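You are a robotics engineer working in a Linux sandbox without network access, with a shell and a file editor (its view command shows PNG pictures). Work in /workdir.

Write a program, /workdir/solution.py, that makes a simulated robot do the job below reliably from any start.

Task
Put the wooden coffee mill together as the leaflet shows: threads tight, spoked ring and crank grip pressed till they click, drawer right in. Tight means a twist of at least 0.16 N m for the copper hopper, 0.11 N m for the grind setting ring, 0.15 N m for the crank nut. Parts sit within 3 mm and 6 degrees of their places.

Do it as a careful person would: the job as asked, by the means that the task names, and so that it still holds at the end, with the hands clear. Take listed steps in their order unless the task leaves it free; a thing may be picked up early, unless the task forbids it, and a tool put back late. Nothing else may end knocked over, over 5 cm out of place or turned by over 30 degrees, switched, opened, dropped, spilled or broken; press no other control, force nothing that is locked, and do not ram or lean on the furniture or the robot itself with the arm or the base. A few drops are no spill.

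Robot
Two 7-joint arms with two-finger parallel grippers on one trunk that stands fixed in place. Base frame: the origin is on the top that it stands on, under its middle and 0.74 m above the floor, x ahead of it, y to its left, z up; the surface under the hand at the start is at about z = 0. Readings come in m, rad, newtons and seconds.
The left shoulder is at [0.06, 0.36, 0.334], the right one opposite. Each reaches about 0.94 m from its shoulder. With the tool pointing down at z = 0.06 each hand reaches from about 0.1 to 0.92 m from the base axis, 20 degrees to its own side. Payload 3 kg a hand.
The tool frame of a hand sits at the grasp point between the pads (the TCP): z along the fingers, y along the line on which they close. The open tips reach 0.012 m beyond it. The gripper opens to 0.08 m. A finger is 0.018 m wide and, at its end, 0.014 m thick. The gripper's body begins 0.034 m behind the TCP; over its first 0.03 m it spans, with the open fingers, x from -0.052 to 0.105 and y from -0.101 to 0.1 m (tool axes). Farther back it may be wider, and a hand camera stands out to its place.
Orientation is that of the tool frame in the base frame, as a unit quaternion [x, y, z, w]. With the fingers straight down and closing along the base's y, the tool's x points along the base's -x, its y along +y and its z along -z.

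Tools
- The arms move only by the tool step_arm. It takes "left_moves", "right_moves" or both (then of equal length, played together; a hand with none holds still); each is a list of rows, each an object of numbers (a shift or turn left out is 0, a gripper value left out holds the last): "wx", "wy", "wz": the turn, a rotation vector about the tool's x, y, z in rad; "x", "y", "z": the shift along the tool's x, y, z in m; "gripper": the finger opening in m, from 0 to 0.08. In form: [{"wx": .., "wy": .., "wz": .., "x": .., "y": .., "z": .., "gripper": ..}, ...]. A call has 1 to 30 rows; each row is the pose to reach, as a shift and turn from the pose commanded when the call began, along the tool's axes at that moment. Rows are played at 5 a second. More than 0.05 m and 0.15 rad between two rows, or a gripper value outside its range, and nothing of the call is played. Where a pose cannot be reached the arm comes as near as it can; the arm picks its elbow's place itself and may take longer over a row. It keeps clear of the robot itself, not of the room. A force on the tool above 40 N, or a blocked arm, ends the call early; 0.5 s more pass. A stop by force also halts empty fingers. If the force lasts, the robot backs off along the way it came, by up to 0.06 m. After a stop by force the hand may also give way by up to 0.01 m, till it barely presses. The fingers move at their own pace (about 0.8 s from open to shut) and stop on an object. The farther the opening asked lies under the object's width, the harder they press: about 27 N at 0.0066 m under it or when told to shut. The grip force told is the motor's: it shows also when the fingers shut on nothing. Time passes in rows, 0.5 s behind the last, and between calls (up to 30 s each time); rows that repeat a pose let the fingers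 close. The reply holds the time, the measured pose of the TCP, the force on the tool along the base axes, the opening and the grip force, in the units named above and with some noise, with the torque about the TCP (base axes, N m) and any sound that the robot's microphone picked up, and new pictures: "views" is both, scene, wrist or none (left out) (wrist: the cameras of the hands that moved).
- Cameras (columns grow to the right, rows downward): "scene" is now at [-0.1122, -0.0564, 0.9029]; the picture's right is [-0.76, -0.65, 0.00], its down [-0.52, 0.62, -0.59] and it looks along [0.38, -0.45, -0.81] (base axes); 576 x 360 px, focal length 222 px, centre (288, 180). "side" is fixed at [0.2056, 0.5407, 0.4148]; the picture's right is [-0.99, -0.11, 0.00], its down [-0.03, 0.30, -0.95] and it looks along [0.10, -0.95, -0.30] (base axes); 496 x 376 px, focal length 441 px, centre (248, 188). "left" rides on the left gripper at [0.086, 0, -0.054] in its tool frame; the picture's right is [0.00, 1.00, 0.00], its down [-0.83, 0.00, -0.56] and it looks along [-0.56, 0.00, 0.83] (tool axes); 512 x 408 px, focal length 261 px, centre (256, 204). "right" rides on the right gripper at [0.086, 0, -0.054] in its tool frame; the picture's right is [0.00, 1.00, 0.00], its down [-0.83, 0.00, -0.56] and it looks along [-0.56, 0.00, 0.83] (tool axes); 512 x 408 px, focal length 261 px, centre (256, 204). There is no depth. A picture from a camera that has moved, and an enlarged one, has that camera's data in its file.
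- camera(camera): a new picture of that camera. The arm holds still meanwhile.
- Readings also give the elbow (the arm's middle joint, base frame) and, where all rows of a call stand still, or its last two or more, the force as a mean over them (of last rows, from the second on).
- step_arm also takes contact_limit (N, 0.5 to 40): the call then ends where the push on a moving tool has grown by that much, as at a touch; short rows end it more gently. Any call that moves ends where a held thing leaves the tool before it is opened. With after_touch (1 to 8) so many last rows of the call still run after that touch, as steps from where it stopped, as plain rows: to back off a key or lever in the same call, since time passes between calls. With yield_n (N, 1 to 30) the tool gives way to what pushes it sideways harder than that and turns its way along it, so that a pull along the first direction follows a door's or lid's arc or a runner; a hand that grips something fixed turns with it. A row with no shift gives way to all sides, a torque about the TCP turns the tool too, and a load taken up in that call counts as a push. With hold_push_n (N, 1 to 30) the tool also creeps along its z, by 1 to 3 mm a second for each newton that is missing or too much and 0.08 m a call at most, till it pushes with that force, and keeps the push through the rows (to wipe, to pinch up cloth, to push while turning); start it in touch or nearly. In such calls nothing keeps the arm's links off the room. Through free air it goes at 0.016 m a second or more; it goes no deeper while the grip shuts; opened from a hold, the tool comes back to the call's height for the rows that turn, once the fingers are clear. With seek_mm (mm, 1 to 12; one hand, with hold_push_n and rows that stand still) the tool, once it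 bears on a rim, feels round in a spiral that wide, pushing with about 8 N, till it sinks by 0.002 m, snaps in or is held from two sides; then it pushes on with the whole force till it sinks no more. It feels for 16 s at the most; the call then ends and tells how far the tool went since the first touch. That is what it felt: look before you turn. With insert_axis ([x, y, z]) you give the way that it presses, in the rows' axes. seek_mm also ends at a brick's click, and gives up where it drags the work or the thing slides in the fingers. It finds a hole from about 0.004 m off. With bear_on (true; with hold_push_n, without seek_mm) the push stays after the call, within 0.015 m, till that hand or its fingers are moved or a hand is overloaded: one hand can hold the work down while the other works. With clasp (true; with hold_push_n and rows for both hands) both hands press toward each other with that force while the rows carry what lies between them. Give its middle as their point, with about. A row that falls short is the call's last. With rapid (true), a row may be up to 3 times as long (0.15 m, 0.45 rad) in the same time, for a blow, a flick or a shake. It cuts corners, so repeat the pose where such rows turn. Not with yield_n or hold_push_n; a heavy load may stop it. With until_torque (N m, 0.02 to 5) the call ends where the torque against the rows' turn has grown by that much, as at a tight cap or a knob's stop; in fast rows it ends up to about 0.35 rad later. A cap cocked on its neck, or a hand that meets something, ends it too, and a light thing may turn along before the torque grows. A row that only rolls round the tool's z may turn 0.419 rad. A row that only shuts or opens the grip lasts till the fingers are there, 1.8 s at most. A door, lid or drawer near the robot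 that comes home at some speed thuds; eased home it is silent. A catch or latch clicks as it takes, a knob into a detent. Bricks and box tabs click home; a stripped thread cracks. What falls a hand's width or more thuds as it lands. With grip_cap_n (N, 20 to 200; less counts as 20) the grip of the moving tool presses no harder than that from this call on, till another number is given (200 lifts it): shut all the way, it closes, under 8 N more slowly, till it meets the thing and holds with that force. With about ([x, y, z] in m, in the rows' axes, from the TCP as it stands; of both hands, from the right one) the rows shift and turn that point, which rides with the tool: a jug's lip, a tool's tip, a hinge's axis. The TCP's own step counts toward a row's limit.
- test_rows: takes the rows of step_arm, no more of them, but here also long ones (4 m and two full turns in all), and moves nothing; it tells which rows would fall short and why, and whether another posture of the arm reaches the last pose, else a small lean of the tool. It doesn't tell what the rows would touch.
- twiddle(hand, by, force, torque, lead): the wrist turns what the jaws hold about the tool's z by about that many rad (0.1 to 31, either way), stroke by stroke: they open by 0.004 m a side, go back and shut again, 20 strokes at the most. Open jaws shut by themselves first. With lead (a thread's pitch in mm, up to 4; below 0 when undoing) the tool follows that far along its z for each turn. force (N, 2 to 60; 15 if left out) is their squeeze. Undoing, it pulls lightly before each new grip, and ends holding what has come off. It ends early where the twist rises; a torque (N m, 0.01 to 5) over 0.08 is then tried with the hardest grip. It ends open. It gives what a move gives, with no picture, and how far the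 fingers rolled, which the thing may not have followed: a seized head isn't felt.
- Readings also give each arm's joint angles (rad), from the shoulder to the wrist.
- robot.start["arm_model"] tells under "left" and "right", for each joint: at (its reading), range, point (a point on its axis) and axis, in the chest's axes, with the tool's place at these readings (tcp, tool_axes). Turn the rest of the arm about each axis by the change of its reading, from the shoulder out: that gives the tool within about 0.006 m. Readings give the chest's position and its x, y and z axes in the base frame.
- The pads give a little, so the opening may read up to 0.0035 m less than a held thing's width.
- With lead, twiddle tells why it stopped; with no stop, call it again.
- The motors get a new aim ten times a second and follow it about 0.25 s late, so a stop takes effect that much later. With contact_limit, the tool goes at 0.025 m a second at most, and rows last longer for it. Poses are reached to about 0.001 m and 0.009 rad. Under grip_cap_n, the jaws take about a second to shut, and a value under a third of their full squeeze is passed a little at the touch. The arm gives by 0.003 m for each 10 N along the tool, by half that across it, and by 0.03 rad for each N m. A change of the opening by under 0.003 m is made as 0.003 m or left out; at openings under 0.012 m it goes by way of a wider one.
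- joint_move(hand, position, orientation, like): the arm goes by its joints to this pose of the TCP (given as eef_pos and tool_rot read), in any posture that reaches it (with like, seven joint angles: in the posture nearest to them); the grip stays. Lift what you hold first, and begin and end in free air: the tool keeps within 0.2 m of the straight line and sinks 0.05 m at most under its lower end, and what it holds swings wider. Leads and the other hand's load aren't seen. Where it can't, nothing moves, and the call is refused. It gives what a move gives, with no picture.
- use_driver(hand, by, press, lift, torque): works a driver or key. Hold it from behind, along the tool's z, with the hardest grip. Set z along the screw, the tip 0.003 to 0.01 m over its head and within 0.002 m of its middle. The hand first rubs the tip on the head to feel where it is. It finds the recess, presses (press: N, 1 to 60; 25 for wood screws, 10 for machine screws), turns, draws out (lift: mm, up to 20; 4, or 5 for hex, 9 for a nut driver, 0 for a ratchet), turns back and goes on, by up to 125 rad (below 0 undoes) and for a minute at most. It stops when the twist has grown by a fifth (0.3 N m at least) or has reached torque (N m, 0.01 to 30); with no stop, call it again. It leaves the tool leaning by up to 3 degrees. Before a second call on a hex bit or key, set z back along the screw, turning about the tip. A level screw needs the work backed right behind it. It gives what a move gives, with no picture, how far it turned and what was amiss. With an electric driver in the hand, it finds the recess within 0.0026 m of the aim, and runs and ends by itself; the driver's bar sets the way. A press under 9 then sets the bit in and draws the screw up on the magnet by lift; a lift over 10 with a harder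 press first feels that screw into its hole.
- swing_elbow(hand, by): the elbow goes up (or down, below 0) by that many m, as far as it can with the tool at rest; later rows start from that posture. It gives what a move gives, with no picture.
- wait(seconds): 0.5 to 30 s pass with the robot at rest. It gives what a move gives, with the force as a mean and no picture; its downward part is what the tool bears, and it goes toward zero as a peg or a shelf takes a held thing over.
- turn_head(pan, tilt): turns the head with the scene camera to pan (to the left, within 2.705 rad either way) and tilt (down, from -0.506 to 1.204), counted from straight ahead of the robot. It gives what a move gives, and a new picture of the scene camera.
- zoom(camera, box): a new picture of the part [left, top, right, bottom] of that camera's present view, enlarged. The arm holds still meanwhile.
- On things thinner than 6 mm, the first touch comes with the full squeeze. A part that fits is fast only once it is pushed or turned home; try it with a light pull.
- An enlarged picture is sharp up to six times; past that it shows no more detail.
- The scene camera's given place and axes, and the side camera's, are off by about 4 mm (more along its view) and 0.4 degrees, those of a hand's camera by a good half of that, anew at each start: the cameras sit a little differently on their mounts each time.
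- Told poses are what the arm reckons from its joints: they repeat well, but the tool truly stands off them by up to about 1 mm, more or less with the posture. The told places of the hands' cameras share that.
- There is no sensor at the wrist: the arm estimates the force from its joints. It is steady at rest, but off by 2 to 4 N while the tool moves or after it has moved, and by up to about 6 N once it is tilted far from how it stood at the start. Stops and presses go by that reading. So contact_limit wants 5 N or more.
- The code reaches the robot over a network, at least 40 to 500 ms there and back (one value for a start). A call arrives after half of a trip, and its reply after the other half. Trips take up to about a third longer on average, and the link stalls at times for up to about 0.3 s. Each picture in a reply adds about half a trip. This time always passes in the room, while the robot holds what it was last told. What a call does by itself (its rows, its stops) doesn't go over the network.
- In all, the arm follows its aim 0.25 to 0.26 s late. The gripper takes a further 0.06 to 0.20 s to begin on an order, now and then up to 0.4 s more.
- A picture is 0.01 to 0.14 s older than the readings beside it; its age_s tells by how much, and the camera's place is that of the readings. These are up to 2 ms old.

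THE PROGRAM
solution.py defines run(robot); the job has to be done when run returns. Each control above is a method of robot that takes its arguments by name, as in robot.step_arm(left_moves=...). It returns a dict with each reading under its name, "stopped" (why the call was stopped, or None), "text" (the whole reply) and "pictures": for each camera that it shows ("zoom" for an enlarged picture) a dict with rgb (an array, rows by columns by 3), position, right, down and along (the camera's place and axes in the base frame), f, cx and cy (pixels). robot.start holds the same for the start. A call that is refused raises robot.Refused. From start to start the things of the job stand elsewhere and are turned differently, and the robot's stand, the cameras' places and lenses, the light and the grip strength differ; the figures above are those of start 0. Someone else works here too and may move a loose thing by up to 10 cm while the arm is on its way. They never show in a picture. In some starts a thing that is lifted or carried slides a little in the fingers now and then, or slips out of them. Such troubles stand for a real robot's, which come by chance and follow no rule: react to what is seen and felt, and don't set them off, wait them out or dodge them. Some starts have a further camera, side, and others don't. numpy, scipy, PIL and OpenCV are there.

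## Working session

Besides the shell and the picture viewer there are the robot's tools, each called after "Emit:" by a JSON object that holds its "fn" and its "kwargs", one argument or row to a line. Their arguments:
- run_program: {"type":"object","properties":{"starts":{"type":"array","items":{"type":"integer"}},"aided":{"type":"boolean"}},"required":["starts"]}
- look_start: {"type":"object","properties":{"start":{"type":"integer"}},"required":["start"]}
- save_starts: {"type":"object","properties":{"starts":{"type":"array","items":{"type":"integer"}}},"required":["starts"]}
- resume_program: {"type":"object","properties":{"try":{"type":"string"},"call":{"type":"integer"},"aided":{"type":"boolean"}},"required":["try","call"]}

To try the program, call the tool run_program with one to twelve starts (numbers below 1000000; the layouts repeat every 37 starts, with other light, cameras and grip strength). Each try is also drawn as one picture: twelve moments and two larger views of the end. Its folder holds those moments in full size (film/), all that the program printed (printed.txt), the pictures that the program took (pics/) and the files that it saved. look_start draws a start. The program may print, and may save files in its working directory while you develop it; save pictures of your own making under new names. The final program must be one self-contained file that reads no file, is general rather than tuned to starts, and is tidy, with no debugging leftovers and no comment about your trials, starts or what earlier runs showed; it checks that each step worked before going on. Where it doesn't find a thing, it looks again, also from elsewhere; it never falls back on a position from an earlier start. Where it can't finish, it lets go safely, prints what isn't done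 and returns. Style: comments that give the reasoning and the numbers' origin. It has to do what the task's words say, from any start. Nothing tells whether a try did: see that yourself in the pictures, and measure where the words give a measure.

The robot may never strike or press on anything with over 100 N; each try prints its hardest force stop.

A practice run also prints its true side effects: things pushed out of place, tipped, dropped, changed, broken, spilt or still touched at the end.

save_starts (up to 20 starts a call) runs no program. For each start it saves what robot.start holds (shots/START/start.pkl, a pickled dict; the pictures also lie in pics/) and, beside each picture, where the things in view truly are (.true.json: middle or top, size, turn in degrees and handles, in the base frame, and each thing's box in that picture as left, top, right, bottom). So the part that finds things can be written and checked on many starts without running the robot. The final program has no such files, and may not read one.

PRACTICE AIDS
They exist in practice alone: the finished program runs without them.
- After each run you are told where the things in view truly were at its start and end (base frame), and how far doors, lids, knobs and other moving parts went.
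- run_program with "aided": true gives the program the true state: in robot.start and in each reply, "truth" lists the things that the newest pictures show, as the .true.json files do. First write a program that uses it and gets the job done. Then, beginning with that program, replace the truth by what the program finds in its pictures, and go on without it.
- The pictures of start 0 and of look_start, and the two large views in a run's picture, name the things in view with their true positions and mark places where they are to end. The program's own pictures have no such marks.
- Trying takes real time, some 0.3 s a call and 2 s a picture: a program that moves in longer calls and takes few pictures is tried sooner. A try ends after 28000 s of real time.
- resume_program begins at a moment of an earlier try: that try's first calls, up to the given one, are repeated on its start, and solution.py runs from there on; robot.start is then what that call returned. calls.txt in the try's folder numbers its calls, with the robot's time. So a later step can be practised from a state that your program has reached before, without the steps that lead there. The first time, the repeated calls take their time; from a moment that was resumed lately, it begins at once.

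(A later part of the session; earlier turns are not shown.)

```bash
cd /workdir; cat dev/src/10_geom.py dev/src/15_solids.py dev/src/20_parts.py
```

```text
import contextlib
import copy
import functools
import itertools
import re
from types import SimpleNamespace

import cv2
import numpy as np
from scipy import ndimage
from scipy.optimize import least_squares
from scipy.spatial import cKDTree
from scipy.spatial.transform import Rotation

# --------------------------------------------------------------------------------------
# Geometry. A pose is a 4 x 4 matrix; lengths are in metres, angles in radians.
# --------------------------------------------------------------------------------------
MM = 0.001
DEG = np.pi / 180
UP = np.array([0.0, 0.0, 1.0])


class Trouble(Exception):
    """A step did not work out; the message says what was seen or felt."""


class NoWay(Trouble):
    """No free way leads to a posture; the arm has not moved."""


def turn(axis, angle):
    """Rotation matrices about coordinate axis 0, 1 or 2, for any array of angles."""
    angle = np.asarray(angle, float)
    i, j = (axis + 1) % 3, (axis + 2) % 3
    rot = np.zeros(angle.shape + (3, 3))
    rot[..., axis, axis] = 1
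    rot[..., i, i] = rot[..., j, j] = np.cos(angle)
    rot[..., j, i] = np.sin(angle)
    rot[..., i, j] = -np.sin(angle)
    return rot


def pose(place=(0, 0, 0), rot=np.eye(3)):
    matrix = np.eye(4)
    matrix[:3, :3], matrix[:3, 3] = rot, place
    return matrix


def upright(x, y, z=0.0, yaw=0.0):
    return pose((x, y, z), turn(2, yaw))


def inverse(frame):
    return pose(-frame[:3, :3].T @ frame[:3, 3], frame[:3, :3].T)


def carry(frame, points):
    """Points given in a frame, expressed in that frame's parent."""
    return np.asarray(points, float) @ frame[:3, :3].T + frame[:3, 3]


def shifted(frame, by):
    return pose(frame[:3, 3] + by, frame[:3, :3])


def swung(frame, centre, rotvec):
    """The frame after a turn about a point."""
    rot = Rotation.from_rotvec(rotvec).as_matrix()
    return pose(centre + rot @ (frame[:3, 3] - centre), rot @ frame[:3, :3])


def rotvec_of(rot):
    return Rotation.from_matrix(rot).as_rotvec()


def wrap(angle, period=2 * np.pi):
    return (angle + period / 2) % period - period / 2


def yaw_of(frame):
    return np.arctan2(frame[1, 0], frame[0, 0])


def tilt_of(frame):
    return np.arccos(np.clip(frame[2, 2], -1, 1))


def norm(vectors):
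    return np.linalg.norm(vectors, axis=-1)


def unit(vectors):
    return vectors / np.maximum(norm(vectors), 1e-12)[..., None]


def hand_rot(yaw, pitch=0.0):
    """Fingers down with the camera on the robot's side at yaw 0; pitch lifts the camera."""
    return turn(2, yaw) @ turn(1, pitch) @ np.diag([-1.0, 1.0, -1.0])


def between(start, end, step, step_angle):
    """Evenly spaced poses on the straight way from start (left out) to end."""
    shift = end[:3, 3] - start[:3, 3]
    spin = rotvec_of(end[:3, :3] @ start[:3, :3].T)
    count = max(1, int(np.ceil(max(norm(shift) / step, norm(spin) / step_angle) - 1e-6)))
    return [shifted(swung(start, start[:3, 3], spin * k / count), shift * k / count)
            for k in range(1, count + 1)]


def along(way, step, step_angle):
    """A list of poses with the gaps filled in."""
    return way[:1] + [frame for a, b in zip(way, way[1:]) for frame in between(a, b, step, step_angle)]


def swept(frames, balls):
    """Where balls (x, y, z, radius) come to be at each of these poses, as one array."""
    frames = np.asarray(frames)
    centres = balls[:, :3] @ np.swapaxes(frames[:, :3, :3], 1, 2) + frames[:, None, :3, 3]
    return np.c_[centres.reshape(-1, 3), np.tile(balls[:, 3], len(frames))]


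class Blocks:
    """Obstacles: boxes whose upright edges may be rounded, which covers cylinders too."""

    def __init__(self, blocks):
        """blocks: (pose of the middle, half sizes, rounding radius) each."""
        self.into = np.array([inverse(frame)[:3] for frame, _, _ in blocks])
        self.half = np.array([half for _, half, _ in blocks], float)
        self.round = np.array([radius for _, _, radius in blocks], float)

    def distances(self, points):
        """Distance from each point to each block."""
        points = np.asarray(points)
        local = points.reshape(-1, 3) @ self.into[:, :, :3].reshape(-1, 3).T
        out = np.maximum(abs(local.reshape(-1, len(self.half), 3) + self.into[:, :, 3]) - self.half, 0)
        side = np.maximum(np.hypot(out[..., 0], out[..., 1]) - self.round, 0)
        return np.hypot(side, out[..., 2]).reshape(points.shape[:-1] + (len(self.half),))

    def distance(self, points):
        return self.distances(points).min(-1)


def box_block(frame, x, y, z):
    """The block that spans these ranges in a frame."""
    span = np.array([x, y, z], float)
    return frame @ pose(span.mean(1)), np.diff(span)[:, 0] / 2, 0.0


def round_block(frame, radius, z):
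    return frame @ pose((0, 0, np.mean(z))), (0, 0, (z[1] - z[0]) / 2), radius


def block_corners(block, margin):
    """Points whose hull is the block with a margin round it."""
    frame, half, radius = block
    ring = turn(2, np.arange(10, 360, 20) * DEG)[:, :, 0]
    outward = np.vstack([ring + UP, ring - UP])
    return carry(frame, np.sign(outward) * half + outward * (radius + margin, radius + margin, margin))


# --------------------------------------------------------------------------------------
# Shapes. A part is a few turned solids and bricks; from them come the edges that a camera
# should see and what they hide.
# --------------------------------------------------------------------------------------
class Lathe:
    """A turned solid, from its half section: (radius, height) in mm, anticlockwise."""
    AROUND = np.linspace(0, 2 * np.pi, 40, endpoint=False)

    def __init__(self, section, frame=np.eye(4)):
        self.frame = frame
        self.start = np.array(section, float) * MM
        self.run = np.roll(self.start, -1, 0) - self.start
        self.normal = unit(self.run[:, ::-1] * (1, -1))
        before = np.roll(self.normal, 1, 0)
        # A bend of under 35 degrees stands for a smooth curve and draws no line.
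        self.sharp = ((before * self.normal).sum(1) < np.cos(35 * DEG)) & (self.start[:, 0] > 0)
        self.outward = unit(before + self.normal)

    @staticmethod
    def spun(section, angles):
        """Section points (n, 2) turned to angles (n, m) or (m,)."""
        radius, height = section[:, :1], section[:, 1:]
        return np.stack(np.broadcast_arrays(radius * np.cos(angles), radius * np.sin(angles), height), -1)

    def edges(self, eye):
        """Points on rims and outlines, the edge's direction there, and the way out of the solid."""
        rims = self.spun(self.start[self.sharp], self.AROUND)
        parts = [(rims, np.cross(UP, rims), self.spun(self.outward[self.sharp], self.AROUND))]
        # An outline runs where the line of sight grazes the surface.
        counts = np.where(abs(self.normal[:, 0]) > 0.05, np.clip(norm(self.run) / 0.002, 1, 16), 0)
        side = np.repeat(np.arange(len(counts)), counts.astype(int))
        share = np.concatenate([(np.arange(n) + 0.5) / max(n, 1) for n in counts.astype(int)])
        on, normal = self.start[side] + share[:, None] * self.run[side], self.normal[side]
        cosine = (on[:, 0] - normal[:, 1] * (eye[2] - on[:, 1]) / normal[:, 0]) / np.hypot(*eye[:2])
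        real = (abs(cosine) < 1) & (on[:, 0] > 0)
        angles = np.arctan2(eye[1], eye[0]) + np.arccos(cosine[real])[:, None] * (1, -1)
        points, normals = self.spun(on[real], angles), self.spun(normal[real], angles)
        parts.append((points, np.cross(normals, points - eye), normals))
        if np.hypot(*eye[:2]) < 0.5 * abs(eye[2]):
            # Seen end on, a smooth bulge draws a line where its surface turns away.
            rings = self.spun(self.start, self.AROUND)
            faces = ((eye - rings) * self.spun(self.normal, self.AROUND)).sum(-1)
            before = ((eye - rings) * self.spun(np.roll(self.normal, 1, 0), self.AROUND)).sum(-1)
            turns = (faces * before < 0) & (~self.sharp & (self.start[:, 0] > 10 * MM))[:, None]
            parts.append((rings[turns], np.cross(UP, rings[turns]), self.spun(self.outward, self.AROUND)[turns]))
        return [np.vstack([part[k].reshape(-1, 3) for part in parts]) for k in range(3)]

    def hits(self, eye, rays):
        """For each ray, the share of its length at which it first meets the solid."""
        a, b = self.normal.T
        offset = (self.normal * self.start).sum(1) - b * eye[2]
        flat, rise = rays[:, :2], rays[:, 2:]
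        square = a ** 2 * (flat ** 2).sum(1)[:, None] - (b * rise) ** 2
        linear = a ** 2 * (flat @ eye[:2])[:, None] + offset * b * rise
        root = np.sqrt(np.maximum(linear ** 2 - square * (a ** 2 * (eye[:2] @ eye[:2]) - offset ** 2), 0))
        share = (-linear + np.array([root, -root])) / np.where(square == 0, 1e-20, square)
        radius = np.hypot(eye[0] + share * rays[:, :1], eye[1] + share * rays[:, 1:2]) - self.start[:, 0]
        height = eye[2] + share * rise - self.start[:, 1]
        on_side = (radius * self.run[:, 0] + height * self.run[:, 1]) / (self.run ** 2).sum(1)
        real = (abs(radius * a + height * b) < 1e-6) & (on_side >= 0) & (on_side <= 1) & (share > 0)
        return np.where(real, share, np.inf).min((0, 2))

    def skin(self):
        """Points all over the surface."""
        return self.spun(self.start + self.run / 2, self.AROUND[::2]).reshape(-1, 3)

    def reach(self, direction):
        """How far the solid extends in a direction."""
        return (self.start @ (norm(direction[:2]), direction[2])).max()


class Brick:
    """A box that spans these x, y and z ranges (mm)."""

    def __init__(self, x, y, z):
        span = np.array([x, y, z], float) * MM
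        self.frame = pose(span.mean(1))
        self.half = np.diff(span)[:, 0] / 2
        points, directions, outward = [], [], []
        for axis, signs in itertools.product(range(3), itertools.product((-1, 1), repeat=2)):
            count = int(np.clip(self.half[axis] / 0.001, 2, 22))
            corner = np.tile(np.insert(np.array(signs, float), axis, 0), (count, 1))
            outward.append(unit(corner))
            corner[:, axis] = (2 * np.arange(count) + 1) / count - 1
            points.append(corner * self.half)
            directions.append(np.tile(np.eye(3)[axis], (count, 1)))
        self.lines = np.vstack(points), np.vstack(directions), np.vstack(outward)

    def edges(self, eye):
        return self.lines

    def hits(self, eye, rays):
        shares = (np.array([-self.half, self.half])[:, None] - eye) / np.where(rays == 0, 1e-20, rays)
        enter, leave = shares.min(0).max(1), shares.max(0).min(1)
        return np.where((enter < leave) & (leave > 0), np.maximum(enter, 0), np.inf)

    def skin(self):
        grid = np.array(list(itertools.product((-1, -0.6, -0.2, 0.2, 0.6, 1), repeat=3)))
        return grid[(abs(grid) == 1).sum(1) == 1] * self.half

    def reach(self, direction):
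        return self.half @ abs(direction)


class Wire:
    """Straight edges, each given by its two ends (mm); they hide nothing."""

    def __init__(self, ends):
        self.frame = np.eye(4)
        start, end = np.array(ends, float).transpose(1, 0, 2) * MM
        self.points = np.linspace(start, end, 14).reshape(-1, 3)
        self.directions = np.tile(end - start, (14, 1))

    def edges(self, eye):
        return self.points, self.directions, 0 * self.points

    def hits(self, eye, rays):
        return np.full(len(rays), np.inf)

    def skin(self):
        return self.points


def hidden(eye, points, solids):
    """Which points lie behind one of the (solid, pose of its part) pairs."""
    behind = np.zeros(len(points), bool)
    for solid, frame in solids:
        into = inverse(frame @ solid.frame)
        behind |= solid.hits(carry(into, eye), (points - eye) @ into[:3, :3].T) < 0.999
    return behind


class Model:
    """The shape of a part. Its origin is under its middle as it stands upright."""

    def __init__(self, name, solids, bulk=None, round_=True):
        self.name, self.solids, self.round = name, solids, round_
        self.skin = np.vstack([carry(solid.frame, solid.skin()) for solid in solids])
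        self.low, self.high = self.skin.min(0), self.skin.max(0)
        self.middle, self.size = (self.low + self.high) / 2, norm(self.high - self.low)
        self.radius, self.height = norm(self.skin[:, :2]).max(), self.high[2]
        if round_:
            self.middle[:2] = 0
            self.size = np.hypot(2 * self.radius, self.height)
        # As an obstacle it is a few blocks, as a load a few balls.
        self.bulk = bulk or [round_block(np.eye(4), self.radius, (0, self.height))]
        cells = np.unique(np.round(self.skin / 0.025), axis=0, return_inverse=True)[1].ravel()
        groups = [self.skin[cells == k] for k in range(cells.max() + 1)]
        self.balls = np.array([[*g.mean(0), norm(g - g.mean(0)).max() + MM] for g in groups])

    def resting(self, rot):
        """The pose in which the part, turned like this, has its middle over the origin and touches the table."""
        depth = max(solid.reach(solid.frame[:3, :3].T @ -rot[2]) - rot[2] @ solid.frame[:3, 3]
                    for solid in self.solids)
        return pose(np.r_[-(rot @ self.middle)[:2], depth], rot)

    @property
    def on_side(self):
        """How a round part is turned when it has fallen over: with its middle as low as can be."""
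        return min(turn(1, np.arange(70, 110) * DEG), key=lambda rot: carry(self.resting(rot), self.middle)[2])


def joined(name, members):
    """One model made of (model, pose) members."""
    solids = []
    for model, frame in members:
        for solid in map(copy.copy, model.solids):
            solid.frame = frame @ solid.frame
            solids.append(solid)
    return Model(name, solids, round_=False)


def box(x, y, z):
    return box_block(np.eye(4), *np.array([x, y, z]) * MM)


def drum(radius, z, x=0):
    return round_block(pose((x * MM, 0, 0)), radius * MM, np.array(z) * MM)


def tube(inner, outer, low, high, chamfer=0.7):
    c = chamfer
    return [(inner + c, low), (outer - c, low), (outer, low + c), (outer, high - c),
            (outer - c, high), (inner + c, high), (inner, high - c), (inner, low + c)]


def lid(inner, outer, high, chamfer=0.7):
    """The chamfered top of a section, from the outside in."""
    return tube(inner, outer, 0, high, chamfer)[3:7]


def pin(radius, low, high, chamfer=0.7):
    return [(radius, low), (radius, high - chamfer), (radius - chamfer, high), (0, high)]


# All sizes in mm, measured by laying these shapes on enlarged pictures of the parts.
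# The mill opens to its -y. The drawer's knob is at its -y, the crank's hub is its origin.
MILL = Model("mill body", [
    Brick((-64.8, 64.8), (-64.8, 64.8), (0, 9.7)), Brick((-52, 52), (-52, 52), (63.5, 70)),
    Brick((-52, -38.2), (-52, 52), (10, 63.5)), Brick((38.2, 52), (-52, 52), (10, 63.5)),
    Brick((-38.2, 38.2), (-52, 52), (48, 63.5)), Brick((-38.2, 38.2), (40, 52), (10, 48)),
    Lathe([(21.4, 70), (25.6, 70)] + lid(21.4, 25.6, 80, 1)),
    Lathe([(0, 70), (4.5, 70), (0, 70.05)])]
    + [Lathe([(0, 70), (3.3, 70), (2.3, 71.4), (0, 72)], pose((x, y, 0)))
       for x, y in itertools.product((-0.0433, 0.0433), repeat=2)],
    [box((-65, 65), (-65, 65), (0, 10)), box((-52, 52), (-52, 52), (0, 70)), drum(25.6, (0, 80))], False)
DRAWER = Model("drawer", [
    Brick((-37, 37), (-32, 56.5), (0, 4)), Brick((-37, -33.3), (-32, 56.5), (0, 34.7)),
    Brick((33.3, 37), (-32, 56.5), (0, 34.7)), Brick((-37, 37), (52.8, 56.5), (0, 34.7)),
    Brick((-37, 37), (-32, -28.3), (0, 34.7)), Brick((-44, 44), (-37.7, -32), (0, 44)),
    Lathe([(0, 0), (4, 0), (4, 8.2), (9, 11.8), (9, 15.5), (5, 18.9), (0, 19.5)],
          pose((0, -0.0377, 0.019), turn(0, np.pi / 2)))],
    [box((-37, 37), (-32, 57), (0, 35)), box((-44, 44), (-38, -32), (0, 44)),
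     box((-9, 9), (-57, -38), (10, 28))], False)
BURR = Model("ring burr", [Lathe(tube(15, 21, 0, 20, 1))])
SHAFT = Model("burr shaft", [
    Lathe([(0, 0), (3.3, 0), (4, 0.7), (4, 14), (13.8, 14), (13.8, 17.7), (6.6, 33.8), (0, 33.8)]),
    Lathe([(0, 33.8), (4, 33.8), (4, 103.5), (0, 103.5)]),
    Lathe([(0, 112.5)] + pin(2.45, 112.5, 125, 0.9))],
    [drum(14, (0, 34)), drum(4, (0, 125))])
SQUARE = Model("shaft's square", [Brick((-2.65, 2.65), (-2.65, 2.65), (103.5, 112.5))], round_=False)
HOLDER = Model("shaft holder", [      # its origin is under the hole for the shaft
    Brick((-30, 100), (-28, 28), (0, 16.2)),
    Lathe([(0, 16.2)] + pin(3.7, 16.2, 28, 0.3), pose((0.07, 0, 0)))],
    [box((-30, 100), (-28, 28), (0, 16)), drum(4, (0, 28), 70)], False)
HOPPER = Model("copper hopper", [
    Lathe([(26, 0), (29.6, 0)] + lid(26, 29.6, 55) + [(26, 29), (18, 21.5), (18, 20.5), (26, 20.5)])])
SPOKED = Model("spoked ring", [
    Lathe([(22.1, 0), (25.6, 0), (25.6, 5), (28.9, 5), (29.6, 5.7)] + lid(22.1, 29.6, 12)),
    Lathe(tube(7.3, 11.6, 3, 20))], [drum(29.6, (0, 12)), drum(11.6, (0, 20))])
BUSH = Model("bronze bush", [
    Lathe([(4.3, 0), (6.3, 0), (6.9, 0.6), (6.9, 15.2), (9.3, 15.2), (10, 15.9)] + lid(4.3, 10, 23))])
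SETTING = Model("grind setting ring", [
    Lathe([(12, 0), (19.9, 0), (19.9, 15.5), (18.9, 16.2), (19.4, 16.8)] + lid(4.4, 19.4, 20)
          + [(4.4, 16), (12, 16)])])
SPACER = Model("crank spacer", [Lathe(tube(4.4, 10, 0, 9))])
CRANK_LENGTH = 0.072
CRANK = Model("crank", [
    Brick((-9, -3.25), (-9, 9), (0, 10)), Brick((3.25, 9), (-9, 9), (0, 10)),
    Brick((-3.25, 3.25), (-9, -3.25), (0, 10)), Brick((-3.25, 3.25), (3.25, 9), (0, 10)),
    Brick((9, 66), (-6.7, 6.7), (1.2, 8.7)),
    Lathe([(0, 0), (9, 0), (9, 10)] + pin(3.5, 10, 23), pose((CRANK_LENGTH, 0, 0)))],
    [box((-9, 81), (-9, 9), (0, 10)), drum(3.5, (0, 23), 72)], False)
NUT = Model("crank nut", [
    Lathe([(2.5, 0), (6.1, 0), (6.1, 4), (12.2, 4), (12.2, 13.5), (11.5, 14), (8.6, 14), (7.8, 15.6),
           (6.4, 16.9), (4.6, 17.8), (2.4, 18.3), (0, 18.5), (0, 12), (2.5, 12)])])
GRIP = Model("crank grip", [
    Lathe([(3.9, 0), (11.3, 0), (12, 0.7), (12, 14.6), (11.6, 15.2), (14.4, 22.3), (14.3, 26.5), (11.6, 32.8),
           (9, 34.9), (4.5, 36.7), (0, 37.1), (0, 13), (3.9, 13)])])
# The leaflets are A3 sheets that lean back by 30 degrees; the origin is under the lower edge.
SHEET = [(0, -210, 4), (0, 210, 4), (150, 210, 262), (150, -210, 262)]
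LEAFLET = Model("leaflet", [Wire(list(zip(SHEET, SHEET[1:] + SHEET[:1])))], round_=False)

# Tints against the table, measured in pictures: hue and its spread in degrees, and least strength.
STEEL, BEECH, WALNUT, COPPER = (-135, 20, 0.075), (22, 20, 0.045), (39, 15, 0.09), (26, 13, 0.13)
GREEN, ROSEWOOD, BRASS = (178, 20, 0.3), (-15, 30, 0.07), (62, 16, 0.1)
GLARE, BLACK = "glare", "black"
# Large parts are looked for first.
MATERIALS = {MILL: (STEEL, WALNUT, BRASS, GLARE), HOLDER: (BEECH,), DRAWER: (BEECH, ROSEWOOD, BRASS),
             SHAFT: (STEEL, GLARE, BLACK), HOPPER: (COPPER, GLARE), SPOKED: (STEEL,), CRANK: (STEEL, GLARE),
             BURR: (STEEL, GLARE, BLACK), SETTING: (GREEN,), GRIP: (ROSEWOOD, GLARE), NUT: (BRASS, GLARE),
             BUSH: (COPPER, GLARE), SPACER: (STEEL, GLARE)}


class Thing:
    """A part, and where it is believed to be (None: not known)."""

    def __init__(self, model, frame=None):
        self.model, self.frame = model, frame
        self.hint = None        # where to look first when it is lost
        self.upset = False      # whether it may have fallen over
        self.failures = []      # the (arm, hold) pairs that have gone wrong with it

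    def lose(self, place, upset=True):
        self.frame, self.hint, self.upset = None, place, upset

    @property
    def middle(self):
        return carry(self.frame, self.model.middle)

    @property
    def blocks(self):
        return [(self.frame @ middle, half, radius) for middle, half, radius in self.model.bulk]

    @property
    def lies(self):
        return tilt_of(self.frame) > 0.5

    def __str__(self):
        return self.model.name
```

```bash
cd /workdir; cat dev/src/30_arm.py
```

```text
# --------------------------------------------------------------------------------------
# The arms. The controller knows nothing of the room, and a wall stands beside the right
# arm, so every move is first played through on a model made of balls.
# --------------------------------------------------------------------------------------
# Points on the seven joint axes and the TCP with all joints at zero, from the shoulder:
# robot.start["arm_model"] turned back to zero. Joints 1, 3, 5, 7 turn about z, the rest
# about y; the left arm counts its z joints the other way round.
JOINT_POINTS = np.array([[0, 0, 0], [0, 0, 0], [0, 0, .316], [.0825, 0, .316], [0, 0, .7],
                         [0, 0, .7], [-.088, 0, .807], [-.088, 0, .907]])


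def both_sides(balls):
    """The balls (x, y, z, radius, ...) and their mirror images in y."""
    return balls + [(x, -y, *rest) for x, y, *rest in balls if y]


# (x, y, z, radius, joint that carries it), in the same zero posture.
LINK_BALLS = np.array(both_sides([
    (0, .065, 0, .065, 0), (0, 0, .09, .068, 1), (0, 0, .16, .064, 1), (0, 0, .23, .064, 2),
    (.045, .03, .28, .06, 2), (.0825, .052, .316, .062, 2), (.04, .03, .365, .06, 3),
    (0, 0, .41, .062, 3), (0, 0, .47, .06, 4), (0, .04, .53, .052, 4), (0, .07, .59, .044, 4),
    (0, .075, .645, .044, 4), (0, .072, .7, .058, 4), (0, 0, .7, .058, 5),
    (-.045, .03, .7, .052, 5), (-.088, .02, .675, .054, 5), (-.088, 0, .725, .05, 5)]))
UPPER_ARM, WRIST = LINK_BALLS[:, 4] < 2, LINK_BALLS[:, 4] > 3
# What the controller keeps the hands out of round an arm's base, as found with test_rows: a post
# and a foot, from under the shoulder with y towards the robot's middle. These radii are 8 mm
# less, since a posture is planned with 10 mm to spare.
BASE_BALLS = np.array([(.005, .006, z, .09) for z in np.linspace(.01, .25, 9)] + [(-.069, .021, .075, .112)])
# The gripper in its tool frame, outlined in side views: flange, body, a box on its -x
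# side, and the camera on its stalk.
HAND_BALLS = np.array(both_sides(
    [(0, 0, -.135, .048), (0, .065, -.118, .032), (0, .085, -.095, .022)]
    + [(0, y, -.054, .021) for y in np.linspace(0, .084, 8)]
    + [(0, y, -.08, .03) for y in np.linspace(0, .075, 4)]
    + [(-.037, .008, -.056, .019), (-.037, .008, -.074, .019), (.045, 0, -.092, .01),
       (.063, 0, -.083, .01), (.094, .005, -.067, .021)]))
# A finger, with y counted from its pad's face.
FINGER_BALLS = np.array([(x, .007, z, .0068) for x in (-.0035, .0035) for z in (.0055, -.003)]
                        + [(0, .014, -.014, .01), (0, .017, -.026, .011)])
FINGER_TIP, FINGER_THICKNESS = 0.012, 0.014
OPEN = 0.08

ROW_SHIFT, ROW_TURN, MAX_ROWS = 0.04, 0.13, 30   # a little under what step_arm allows
JOINT_MARGIN = 0.06      # nearer to a limit the controller starts to swing the elbow out
# One arm waits with its hand high in front of its shoulder while the other works.
REST = np.array([0, -0.9, 0, 2.2, 0, 1.3, 0])
TRAVEL_GAP = 0.02        # room kept round arm and load on the way
LOAD_CEILING = 0.33      # no part has to be carried higher to get over the shaft
HAND_CEILING = 0.75      # an empty hand stays under the robot's head, and before its post


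class Arm:
    def __init__(self, cell, side):
        self.cell, self.side = cell, side
        model = cell.robot.start["arm_model"][side]
        self.shoulder = np.array(model["point"][0]) + cell.robot.start["chest position"]
        self.sign = np.where(np.arange(7) % 2, 1, np.sign(model["axis"][0][2]))
        self.low, self.high = np.array(model["range"]).T
        self.base = BASE_BALLS * (1, -np.sign(self.shoulder[1]), 1, 1) + (*self.shoulder[:2], 0, 0)
        self.command = self.tool
        self.load = None          # the Thing in the fingers
        self.in_hand = None       # its pose in the tool frame
        self.hold = None          # how it was taken
        self.grasp = None         # the way by which it was taken
        self.way_in = []          # the first two poses of the straight way that the hand is on
        self.random = np.random.default_rng(0)

    # ---- readings ----
    def reading(self, name):
        return np.array(self.cell.reply[f"{self.side}_{name}"])

    @property
    def joints(self):
        return self.reading("joint angles")

    @property
    def tool(self):
        return pose(self.reading("eef_pos"), Rotation.from_quat(self.reading("tool_rot")).as_matrix())

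    @property
    def width(self):
        return float(self.reading("width"))

    @property
    def other(self):
        return next(arm for arm in self.cell.arms if arm is not self)

    # ---- kinematics ----
    def frames(self, joints):
        """Rotations and places of the seven joints and the tool, for an array of postures."""
        angles = np.asarray(joints) * self.sign
        rot, place = np.eye(3), np.broadcast_to(self.shoulder, angles.shape[:-1] + (3,))
        rots, places = [], []
        for k in range(7):
            rot = rot @ turn(1 if k % 2 else 2, angles[..., k])
            rots.append(rot)
            places.append(place)
            place = place + rot @ (JOINT_POINTS[k + 1] - JOINT_POINTS[k])
        return np.stack(rots + [rot], -3), np.stack(places + [place], -2)

    def tool_at(self, joints):
        rots, places = self.frames(joints)
        return pose(places[7], rots[7])

    def slack(self, joints):
        """How far the joint nearest to a limit is from it."""
        return np.minimum(joints - self.low, self.high - joints).min(-1)

    def postures(self, tool, count=120):
        """All postures that reach a pose, sampled along the last joint (closed form)."""
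        q7 = np.linspace(self.low[6], self.high[6], count) * self.sign[6]
        rot6 = tool[:3, :3] @ turn(2, -q7)
        wrist = tool[:3, 3] - self.shoulder - rot6 @ (JOINT_POINTS[7] - JOINT_POINTS[5])
        upper, fore = JOINT_POINTS[3], JOINT_POINTS[5] - JOINT_POINTS[3]
        bend = (norm(wrist) ** 2 - upper @ upper - fore @ fore) / (2 * norm(upper) * norm(fore))
        q7, rot6, wrist, bend = (a[abs(bend) < 1] for a in (q7, rot6, wrist, bend))
        q4 = np.arccos(bend) + np.arctan2(upper[0], upper[2]) - np.arctan2(fore[0], fore[2])
        # The line from shoulder to wrist, as forearm and wrist see it, gives joints 5 and 6.
        seen4 = turn(1, -q4) @ upper + fore
        seen6 = np.einsum("nji,nj->ni", rot6, wrist)
        ratio = seen4[:, 2] / np.hypot(seen6[:, 0], seen6[:, 2])
        found = []
        for flip6, flip2 in itertools.product((1, -1), repeat=2):
            q6 = flip6 * np.arccos(np.clip(ratio, -1, 1)) - np.arctan2(seen6[:, 0], seen6[:, 2])
            seen5 = np.einsum("nij,nj->ni", turn(1, q6), seen6)
            q5 = np.arctan2(seen4[:, 1], seen4[:, 0]) - np.arctan2(seen5[:, 1], seen5[:, 0])
            rot3 = rot6 @ turn(1, -q6) @ turn(2, -q5) @ turn(1, -q4)
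            q1 = np.arctan2(flip2 * rot3[:, 1, 2], flip2 * rot3[:, 0, 2])
            q2 = flip2 * np.arccos(np.clip(rot3[:, 2, 2], -1, 1))
            q3 = np.arctan2(flip2 * rot3[:, 2, 1], -flip2 * rot3[:, 2, 0])
            middle6 = (self.low[5] + self.high[5]) / 2
            joints = np.c_[q1, q2, q3, q4, wrap(q5), wrap(q6 - middle6) + middle6, q7]
            found.append((joints * self.sign)[abs(ratio) < 1])
        joints = np.vstack(found)
        return joints[self.slack(joints) > JOINT_MARGIN]

    def follow(self, joints, tools):
        """The postures that step_arm goes through: it takes the smallest joint steps.

        Works on several first postures at once. Gives (poses, postures, 7), and for each
        first posture whether the way stays reachable and off the joint limits."""
        joints, way = np.atleast_2d(joints), []
        good = np.ones(len(joints), bool)
        for tool in tools:
            before = joints
            for _ in range(2):
                rots, places = self.frames(joints)
                axes = np.where((np.arange(7) % 2)[:, None], rots[:, :7, :, 1], rots[:, :7, :, 2])
                jacobian = np.concatenate([np.cross(axes, places[:, 7:] - places[:, :7]), axes], 2)
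                jacobian *= self.sign[:, None]
                spin = np.cross(rots[:, 7], tool[:3, :3], axisa=1, axisb=0).sum(1) / 2
                error = np.c_[tool[:3, 3] - places[:, 7], spin]
                gram = jacobian.transpose(0, 2, 1) @ jacobian + 1e-5 * np.eye(6)
                joints = joints + (jacobian @ np.linalg.solve(gram, error[..., None]))[..., 0]
            good &= (norm(error) < 0.004) & (abs(joints - before).max(1) < 0.25)
            good &= self.slack(joints) > JOINT_MARGIN / 2
            way.append(joints)
        return np.array(way), good

    # ---- room ----
    def hand_balls(self, opening, loaded=True):
        fingers = FINGER_BALLS + (0, opening / 2, 0, 0)
        balls = [HAND_BALLS, fingers, fingers * (1, -1, 1, 1)]
        if loaded and self.load is not None:
            own = self.load.model.balls
            balls.append(np.c_[carry(self.in_hand, own[:, :3]), own[:, 3]])
        return np.vstack(balls)

    def balls(self, joints, hand):
        """Centres of the link balls and of the hand's balls for an array of postures."""
        rots, places = self.frames(joints)
        owner = LINK_BALLS[:, 4].astype(int)
        links = places[..., owner, :] + np.einsum("...nij,nj->...ni", rots[..., owner, :, :],
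                                                  LINK_BALLS[:, :3] - JOINT_POINTS[owner])
        return links, places[..., 7:, :] + hand[:, :3] @ np.swapaxes(rots[..., 7, :, :], -1, -2)

    def link_gap(self, joints, blocks, other_joints, opening):
        """Room between the links and the obstacles, and between the hand and the robot."""
        hand, bare = self.hand_balls(opening), self.hand_balls(opening, loaded=False)
        links, tips = self.balls(joints, hand)
        radii = LINK_BALLS[:, 3]
        gap = (blocks.distance(links[..., ~UPPER_ARM, :]) - radii[~UPPER_ARM]).min(-1)
        far_hand, bases = self.other.hand_balls(OPEN), np.vstack([self.base, self.other.base])
        # The controller takes the camera and the wrist for slimmer than these balls are.
        pairs = [(tips, hand[:, 3], links[..., UPPER_ARM, :], radii[UPPER_ARM]),
                 (links[..., WRIST, :], radii[WRIST] - 0.018, links[..., UPPER_ARM, :], radii[UPPER_ARM]),
                 (tips[..., :len(bare), :], bare[:, 3] - 0.013 * (bare[:, 0] > 0.04), bases[:, :3], bases[:, 3]),
                 (np.concatenate([links, tips], -2), np.r_[radii, hand[:, 3]],
                  np.vstack(self.other.balls(other_joints, far_hand)), np.r_[radii, far_hand[:, 3]])]
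        for mine, my_radii, theirs, their_radii in pairs:
            square = ((mine ** 2).sum(-1)[..., :, None] + (theirs ** 2).sum(-1)[..., None, :]
                      - 2 * mine @ np.swapaxes(theirs, -1, -2))
            apart = np.sqrt(np.maximum(square, 0)) - my_radii[:, None] - their_radii
            gap = np.minimum(gap, apart.min((-1, -2)))
        return gap

    def travel_gaps(self, joints, blocks):
        """Room round the links and round the hand, and within the space that a travelling hand keeps to."""
        hand = self.hand_balls(self.width)
        tips = self.balls(joints, hand)[1]
        return np.stack([self.link_gap(joints, blocks, self.other.joints, self.width),
                         (blocks.distance(tips) - hand[:, 3]).min(-1),
                         (tips[..., 2] - hand[:, 3]).min(-1) - self.cell.floor + TRAVEL_GAP,
                         (LOAD_CEILING if self.load else HAND_CEILING) - tips[..., -1, 2] + TRAVEL_GAP,
                         tips[..., -1, 0] + 0.05], -1)

    # ---- straight moves ----
    def play(self, tools, opening=None, **options):
        """Plays poses as step_arm rows; opening is one value or one for each pose."""
        rows = []
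        for tool, gap in zip(tools, np.broadcast_to(opening, len(tools))):
            step = inverse(self.command) @ tool
            values = np.r_[step[:3, 3], rotvec_of(step[:3, :3])].round(6)
            rows.append(dict(zip(("x", "y", "z", "wx", "wy", "wz"), values.tolist())))
            if gap is not None:
                rows[-1]["gripper"] = float(np.clip(gap, 0, OPEN))
        reply = self.cell.call("step_arm", **{f"{self.side}_moves": rows}, **options)
        self.expect(tools[-1], reply["stopped"])
        return reply

    def expect(self, command, stopped=False):
        """Keeps track of the commanded pose, from which rows count.

        Each move lands up to half a millimetre off at random; counting from the reading
        instead would add the last move's error to the next."""
        error = inverse(command) @ self.tool
        self.command = command.copy()
        if stopped or norm(error[:3, 3]) > 4 * MM:
            self.command[:3, 3] = self.tool[:3, 3]
        if norm(rotvec_of(error[:3, :3])) > 0.02:
            self.command[:3, :3] = self.tool[:3, :3]
        if self.load and (self.width < self.hold.least or "left the tool" in self.cell.reply["text"]):
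            thing, self.load = self.load, None
            thing.lose(self.tool[:3, 3])
            raise Trouble(f"the {thing} slipped out of the fingers")

    def line(self, tool, step=ROW_SHIFT, opening=None, **options):
        """Goes straight to a pose; tells whether it got there without a stop."""
        tools = between(self.command, tool, step, ROW_TURN)
        return not any(self.play(tools[k:k + MAX_ROWS], opening, **options)["stopped"]
                       for k in range(0, len(tools), MAX_ROWS))

    def rise(self, height, step=ROW_SHIFT):
        return self.line(shifted(self.command, height * UP), step)

    def short_of(self, tool, distance):
        """The pose that lies so far before a pose, on the straight way that the hand is on."""
        return shifted(tool, distance * unit((self.way_in[0] - self.way_in[1])[:3, 3]))

    def back_off(self):
        """Draws the hand back as far as where its straight way began."""
        if len(self.way_in) == 2:
            left = (self.way_in[0] - self.command)[:3, 3] @ self.short_of(np.eye(4), 1)[:3, 3]
            if left > 2 * MM:
                self.line(self.short_of(self.command, left), 0.015)

    def fingers(self, opening, **options):
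        return self.play([self.command], opening, **options)

    def putting(self, point, place):
        """The command that brings a point of the load to a place without turning the tool.

        The tool's turn is a little off, too, but stays as it is while none is asked for."""
        return pose(place - self.tool[:3, :3] @ carry(self.in_hand, point), self.command[:3, :3])

    # ---- travel ----
    def route(self, goal, blocks):
        """Postures between which straight joint moves keep clear, or None."""
        start = self.joints
        ends = np.array([start, goal])
        end_gaps = self.travel_gaps(ends, blocks) - 0.002

        def free_part(a, b):
            way = np.linspace(a, b, int(abs(b - a).max() / 0.04) + 2)
            # A move may begin or end nearer to things than it should pass them.
            wanted = (end_gaps + 0.03 * norm(way[:, None] - ends)[..., None]).min(1)
            short = self.travel_gaps(way, blocks) < np.minimum(wanted, TRAVEL_GAP)
            blocked = np.flatnonzero(short.any(1))
            return (True, b) if not len(blocked) else (False, way[max(blocked[0] - 3, 0)])

        def raised(joints):
            tool = self.tool_at(joints)
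            for height in (0.05, 0.1, 0.16):
                way, good = self.follow(joints, between(tool, shifted(tool, height * UP), 0.02, 1))
                if good[0]:
                    yield [way[-1, 0]]

        def tool_path(way):
            places = self.frames(np.linspace(way[:-1], way[1:], 8))[1][..., 7, :]
            return norm(np.diff(places, axis=0)).sum()

        # Mostly the straight way will do, or one that begins or ends with a lift.
        simple = [[start] + first + last + [goal]
                  for first, last in itertools.product([[], *raised(start)], [[], *raised(goal)])]
        for way in sorted(simple, key=tool_path):
            if all(free_part(a, b)[0] for a, b in zip(way, way[1:])):
                return way[1:]
        found = list(filter(None, (self.grown_route(start, goal, free_part) for _ in range(3))))
        return min(found, key=tool_path)[1:] if found else None

    def grown_route(self, start, goal, free_part):
        """Grows random trees of free moves from both ends till they meet."""
        trees = [[(start, None)], [(goal, None)]]
        for attempt in range(600):
            spread = 0.3 + attempt / 300
            aim = start + (goal - start) * self.random.random() + self.random.normal(0, spread, 7)
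            aim = np.clip(aim, self.low + 0.16, self.high - 0.16)
            tips = {}
            for k in (attempt % 2, 1 - attempt % 2):
                near = min(trees[k], key=lambda node: norm(node[0] - aim))
                met, aim = free_part(near[0], aim)
                tips[k] = (aim, near)
                if norm(aim - near[0]) > 0.1:
                    trees[k].append(tips[k])
            if met:
                break
        else:
            return None
        halves = [[], []]
        for k, node in tips.items():
            while node:
                halves[k].append(node[0])
                node = node[1]
        way = halves[0][::-1] + halves[1][1:]
        for _ in range(40):      # cut corners
            if len(way) > 2:
                k = self.random.integers(1, len(way) - 1)
                nearer = (way[k - 1] + way[k + 1]) / 2
                nearer = nearer + (way[k] - nearer) * self.random.uniform(0.3, 0.9)
                if free_part(way[k - 1], way[k + 1])[0]:
                    del way[k]
                elif free_part(way[k - 1], nearer)[0] and free_part(nearer, way[k + 1])[0]:
                    way[k] = nearer
        return way

    def joint_line(self, goal):
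        """A straight move in the joints, in pieces that joint_move takes as they are."""
        start = self.joints
        places = self.frames(np.linspace(start, goal, 15))[1][:, 7]
        bulge = norm(places - np.linspace(places[0], places[-1], 15)).max()
        if bulge > 0.12 or places[:, 2].min() < min(places[0, 2], places[-1, 2]) - 0.03:
            return self.joint_line((start + goal) / 2) and self.joint_line(goal)
        tool = self.tool_at(goal)
        try:
            reply = self.cell.call("joint_move", hand=self.side, position=tool[:3, 3].tolist(),
                                   orientation=Rotation.from_matrix(tool[:3, :3]).as_quat().tolist(),
                                   like=goal.tolist())
        except self.cell.robot.Refused:
            if abs(goal - start).max() > 0.3:
                return self.joint_line((start + goal) / 2) and self.joint_line(goal)
            # Over so short a way the elbow stays near its planned place with rows as well.
            return self.line(tool) and norm(self.tool[:3, 3] - tool[:3, 3]) < 4 * MM
        self.expect(tool, reply["stopped"])
        return not reply["stopped"]

    def travel(self, goal):
        """Goes to a posture through free air."""
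        way = self.route(goal, self.cell.blocks())
        if way is None:
            raise NoWay(f"no free way for the {self.side} arm")
        self.way_in = []
        for joints in way:
            if not self.joint_line(joints):
                raise Trouble(f"the {self.side} arm was stopped on its way")

    def park(self):
        if abs(self.joints - REST).max() > 0.1:
            self.travel(REST)

    def strain(self, joints):
        """A cost for postures: near a limit, twisted, or with the elbow hanging out."""
        near_limit = np.maximum(0.3 - np.minimum(joints - self.low, self.high - joints), 0)
        elbow = self.frames(joints)[1][..., 3, 2]
        return (8 * (near_limit ** 2).sum(-1) / 0.3 + 0.25 * abs(joints[..., [0, 2, 4]]).sum(-1)
                + 6 * np.maximum(0.52 - elbow, 0))

    def best_posture(self, tools, opening, blocks, other_joints):
        """The cheapest posture at the first pose from which step_arm can go through the rest.

        Gives (cost, posture), or None."""
        # The last pose is mostly the hardest to reach, so the search runs backwards from it.
        joints = self.postures(tools[-1])
        if len(joints):
            joints = joints[self.link_gap(joints, blocks, other_joints, opening) > TRAVEL_GAP / 2]
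        if not len(joints):
            return None
        joints = joints[np.argsort(self.strain(joints))][:60]
        joints = joints[::1 + len(joints) // 16]
        way, good = self.follow(joints, along(tools[::-1], 0.015, 0.1))
        if not good.any():
            return None
        way = way[:, good]
        gap = self.link_gap(way[::-3], blocks, other_joints, opening).min(0)
        cost = (self.strain(way).max(0) + 0.25 * norm(way[-1] - self.joints)
                + 30 * np.maximum(0.04 - gap, 0))
        cost[gap < TRAVEL_GAP / 2] = np.inf
        best = np.argmin(cost)
        return (cost[best], way[-1, best]) if np.isfinite(cost[best]) else None
```

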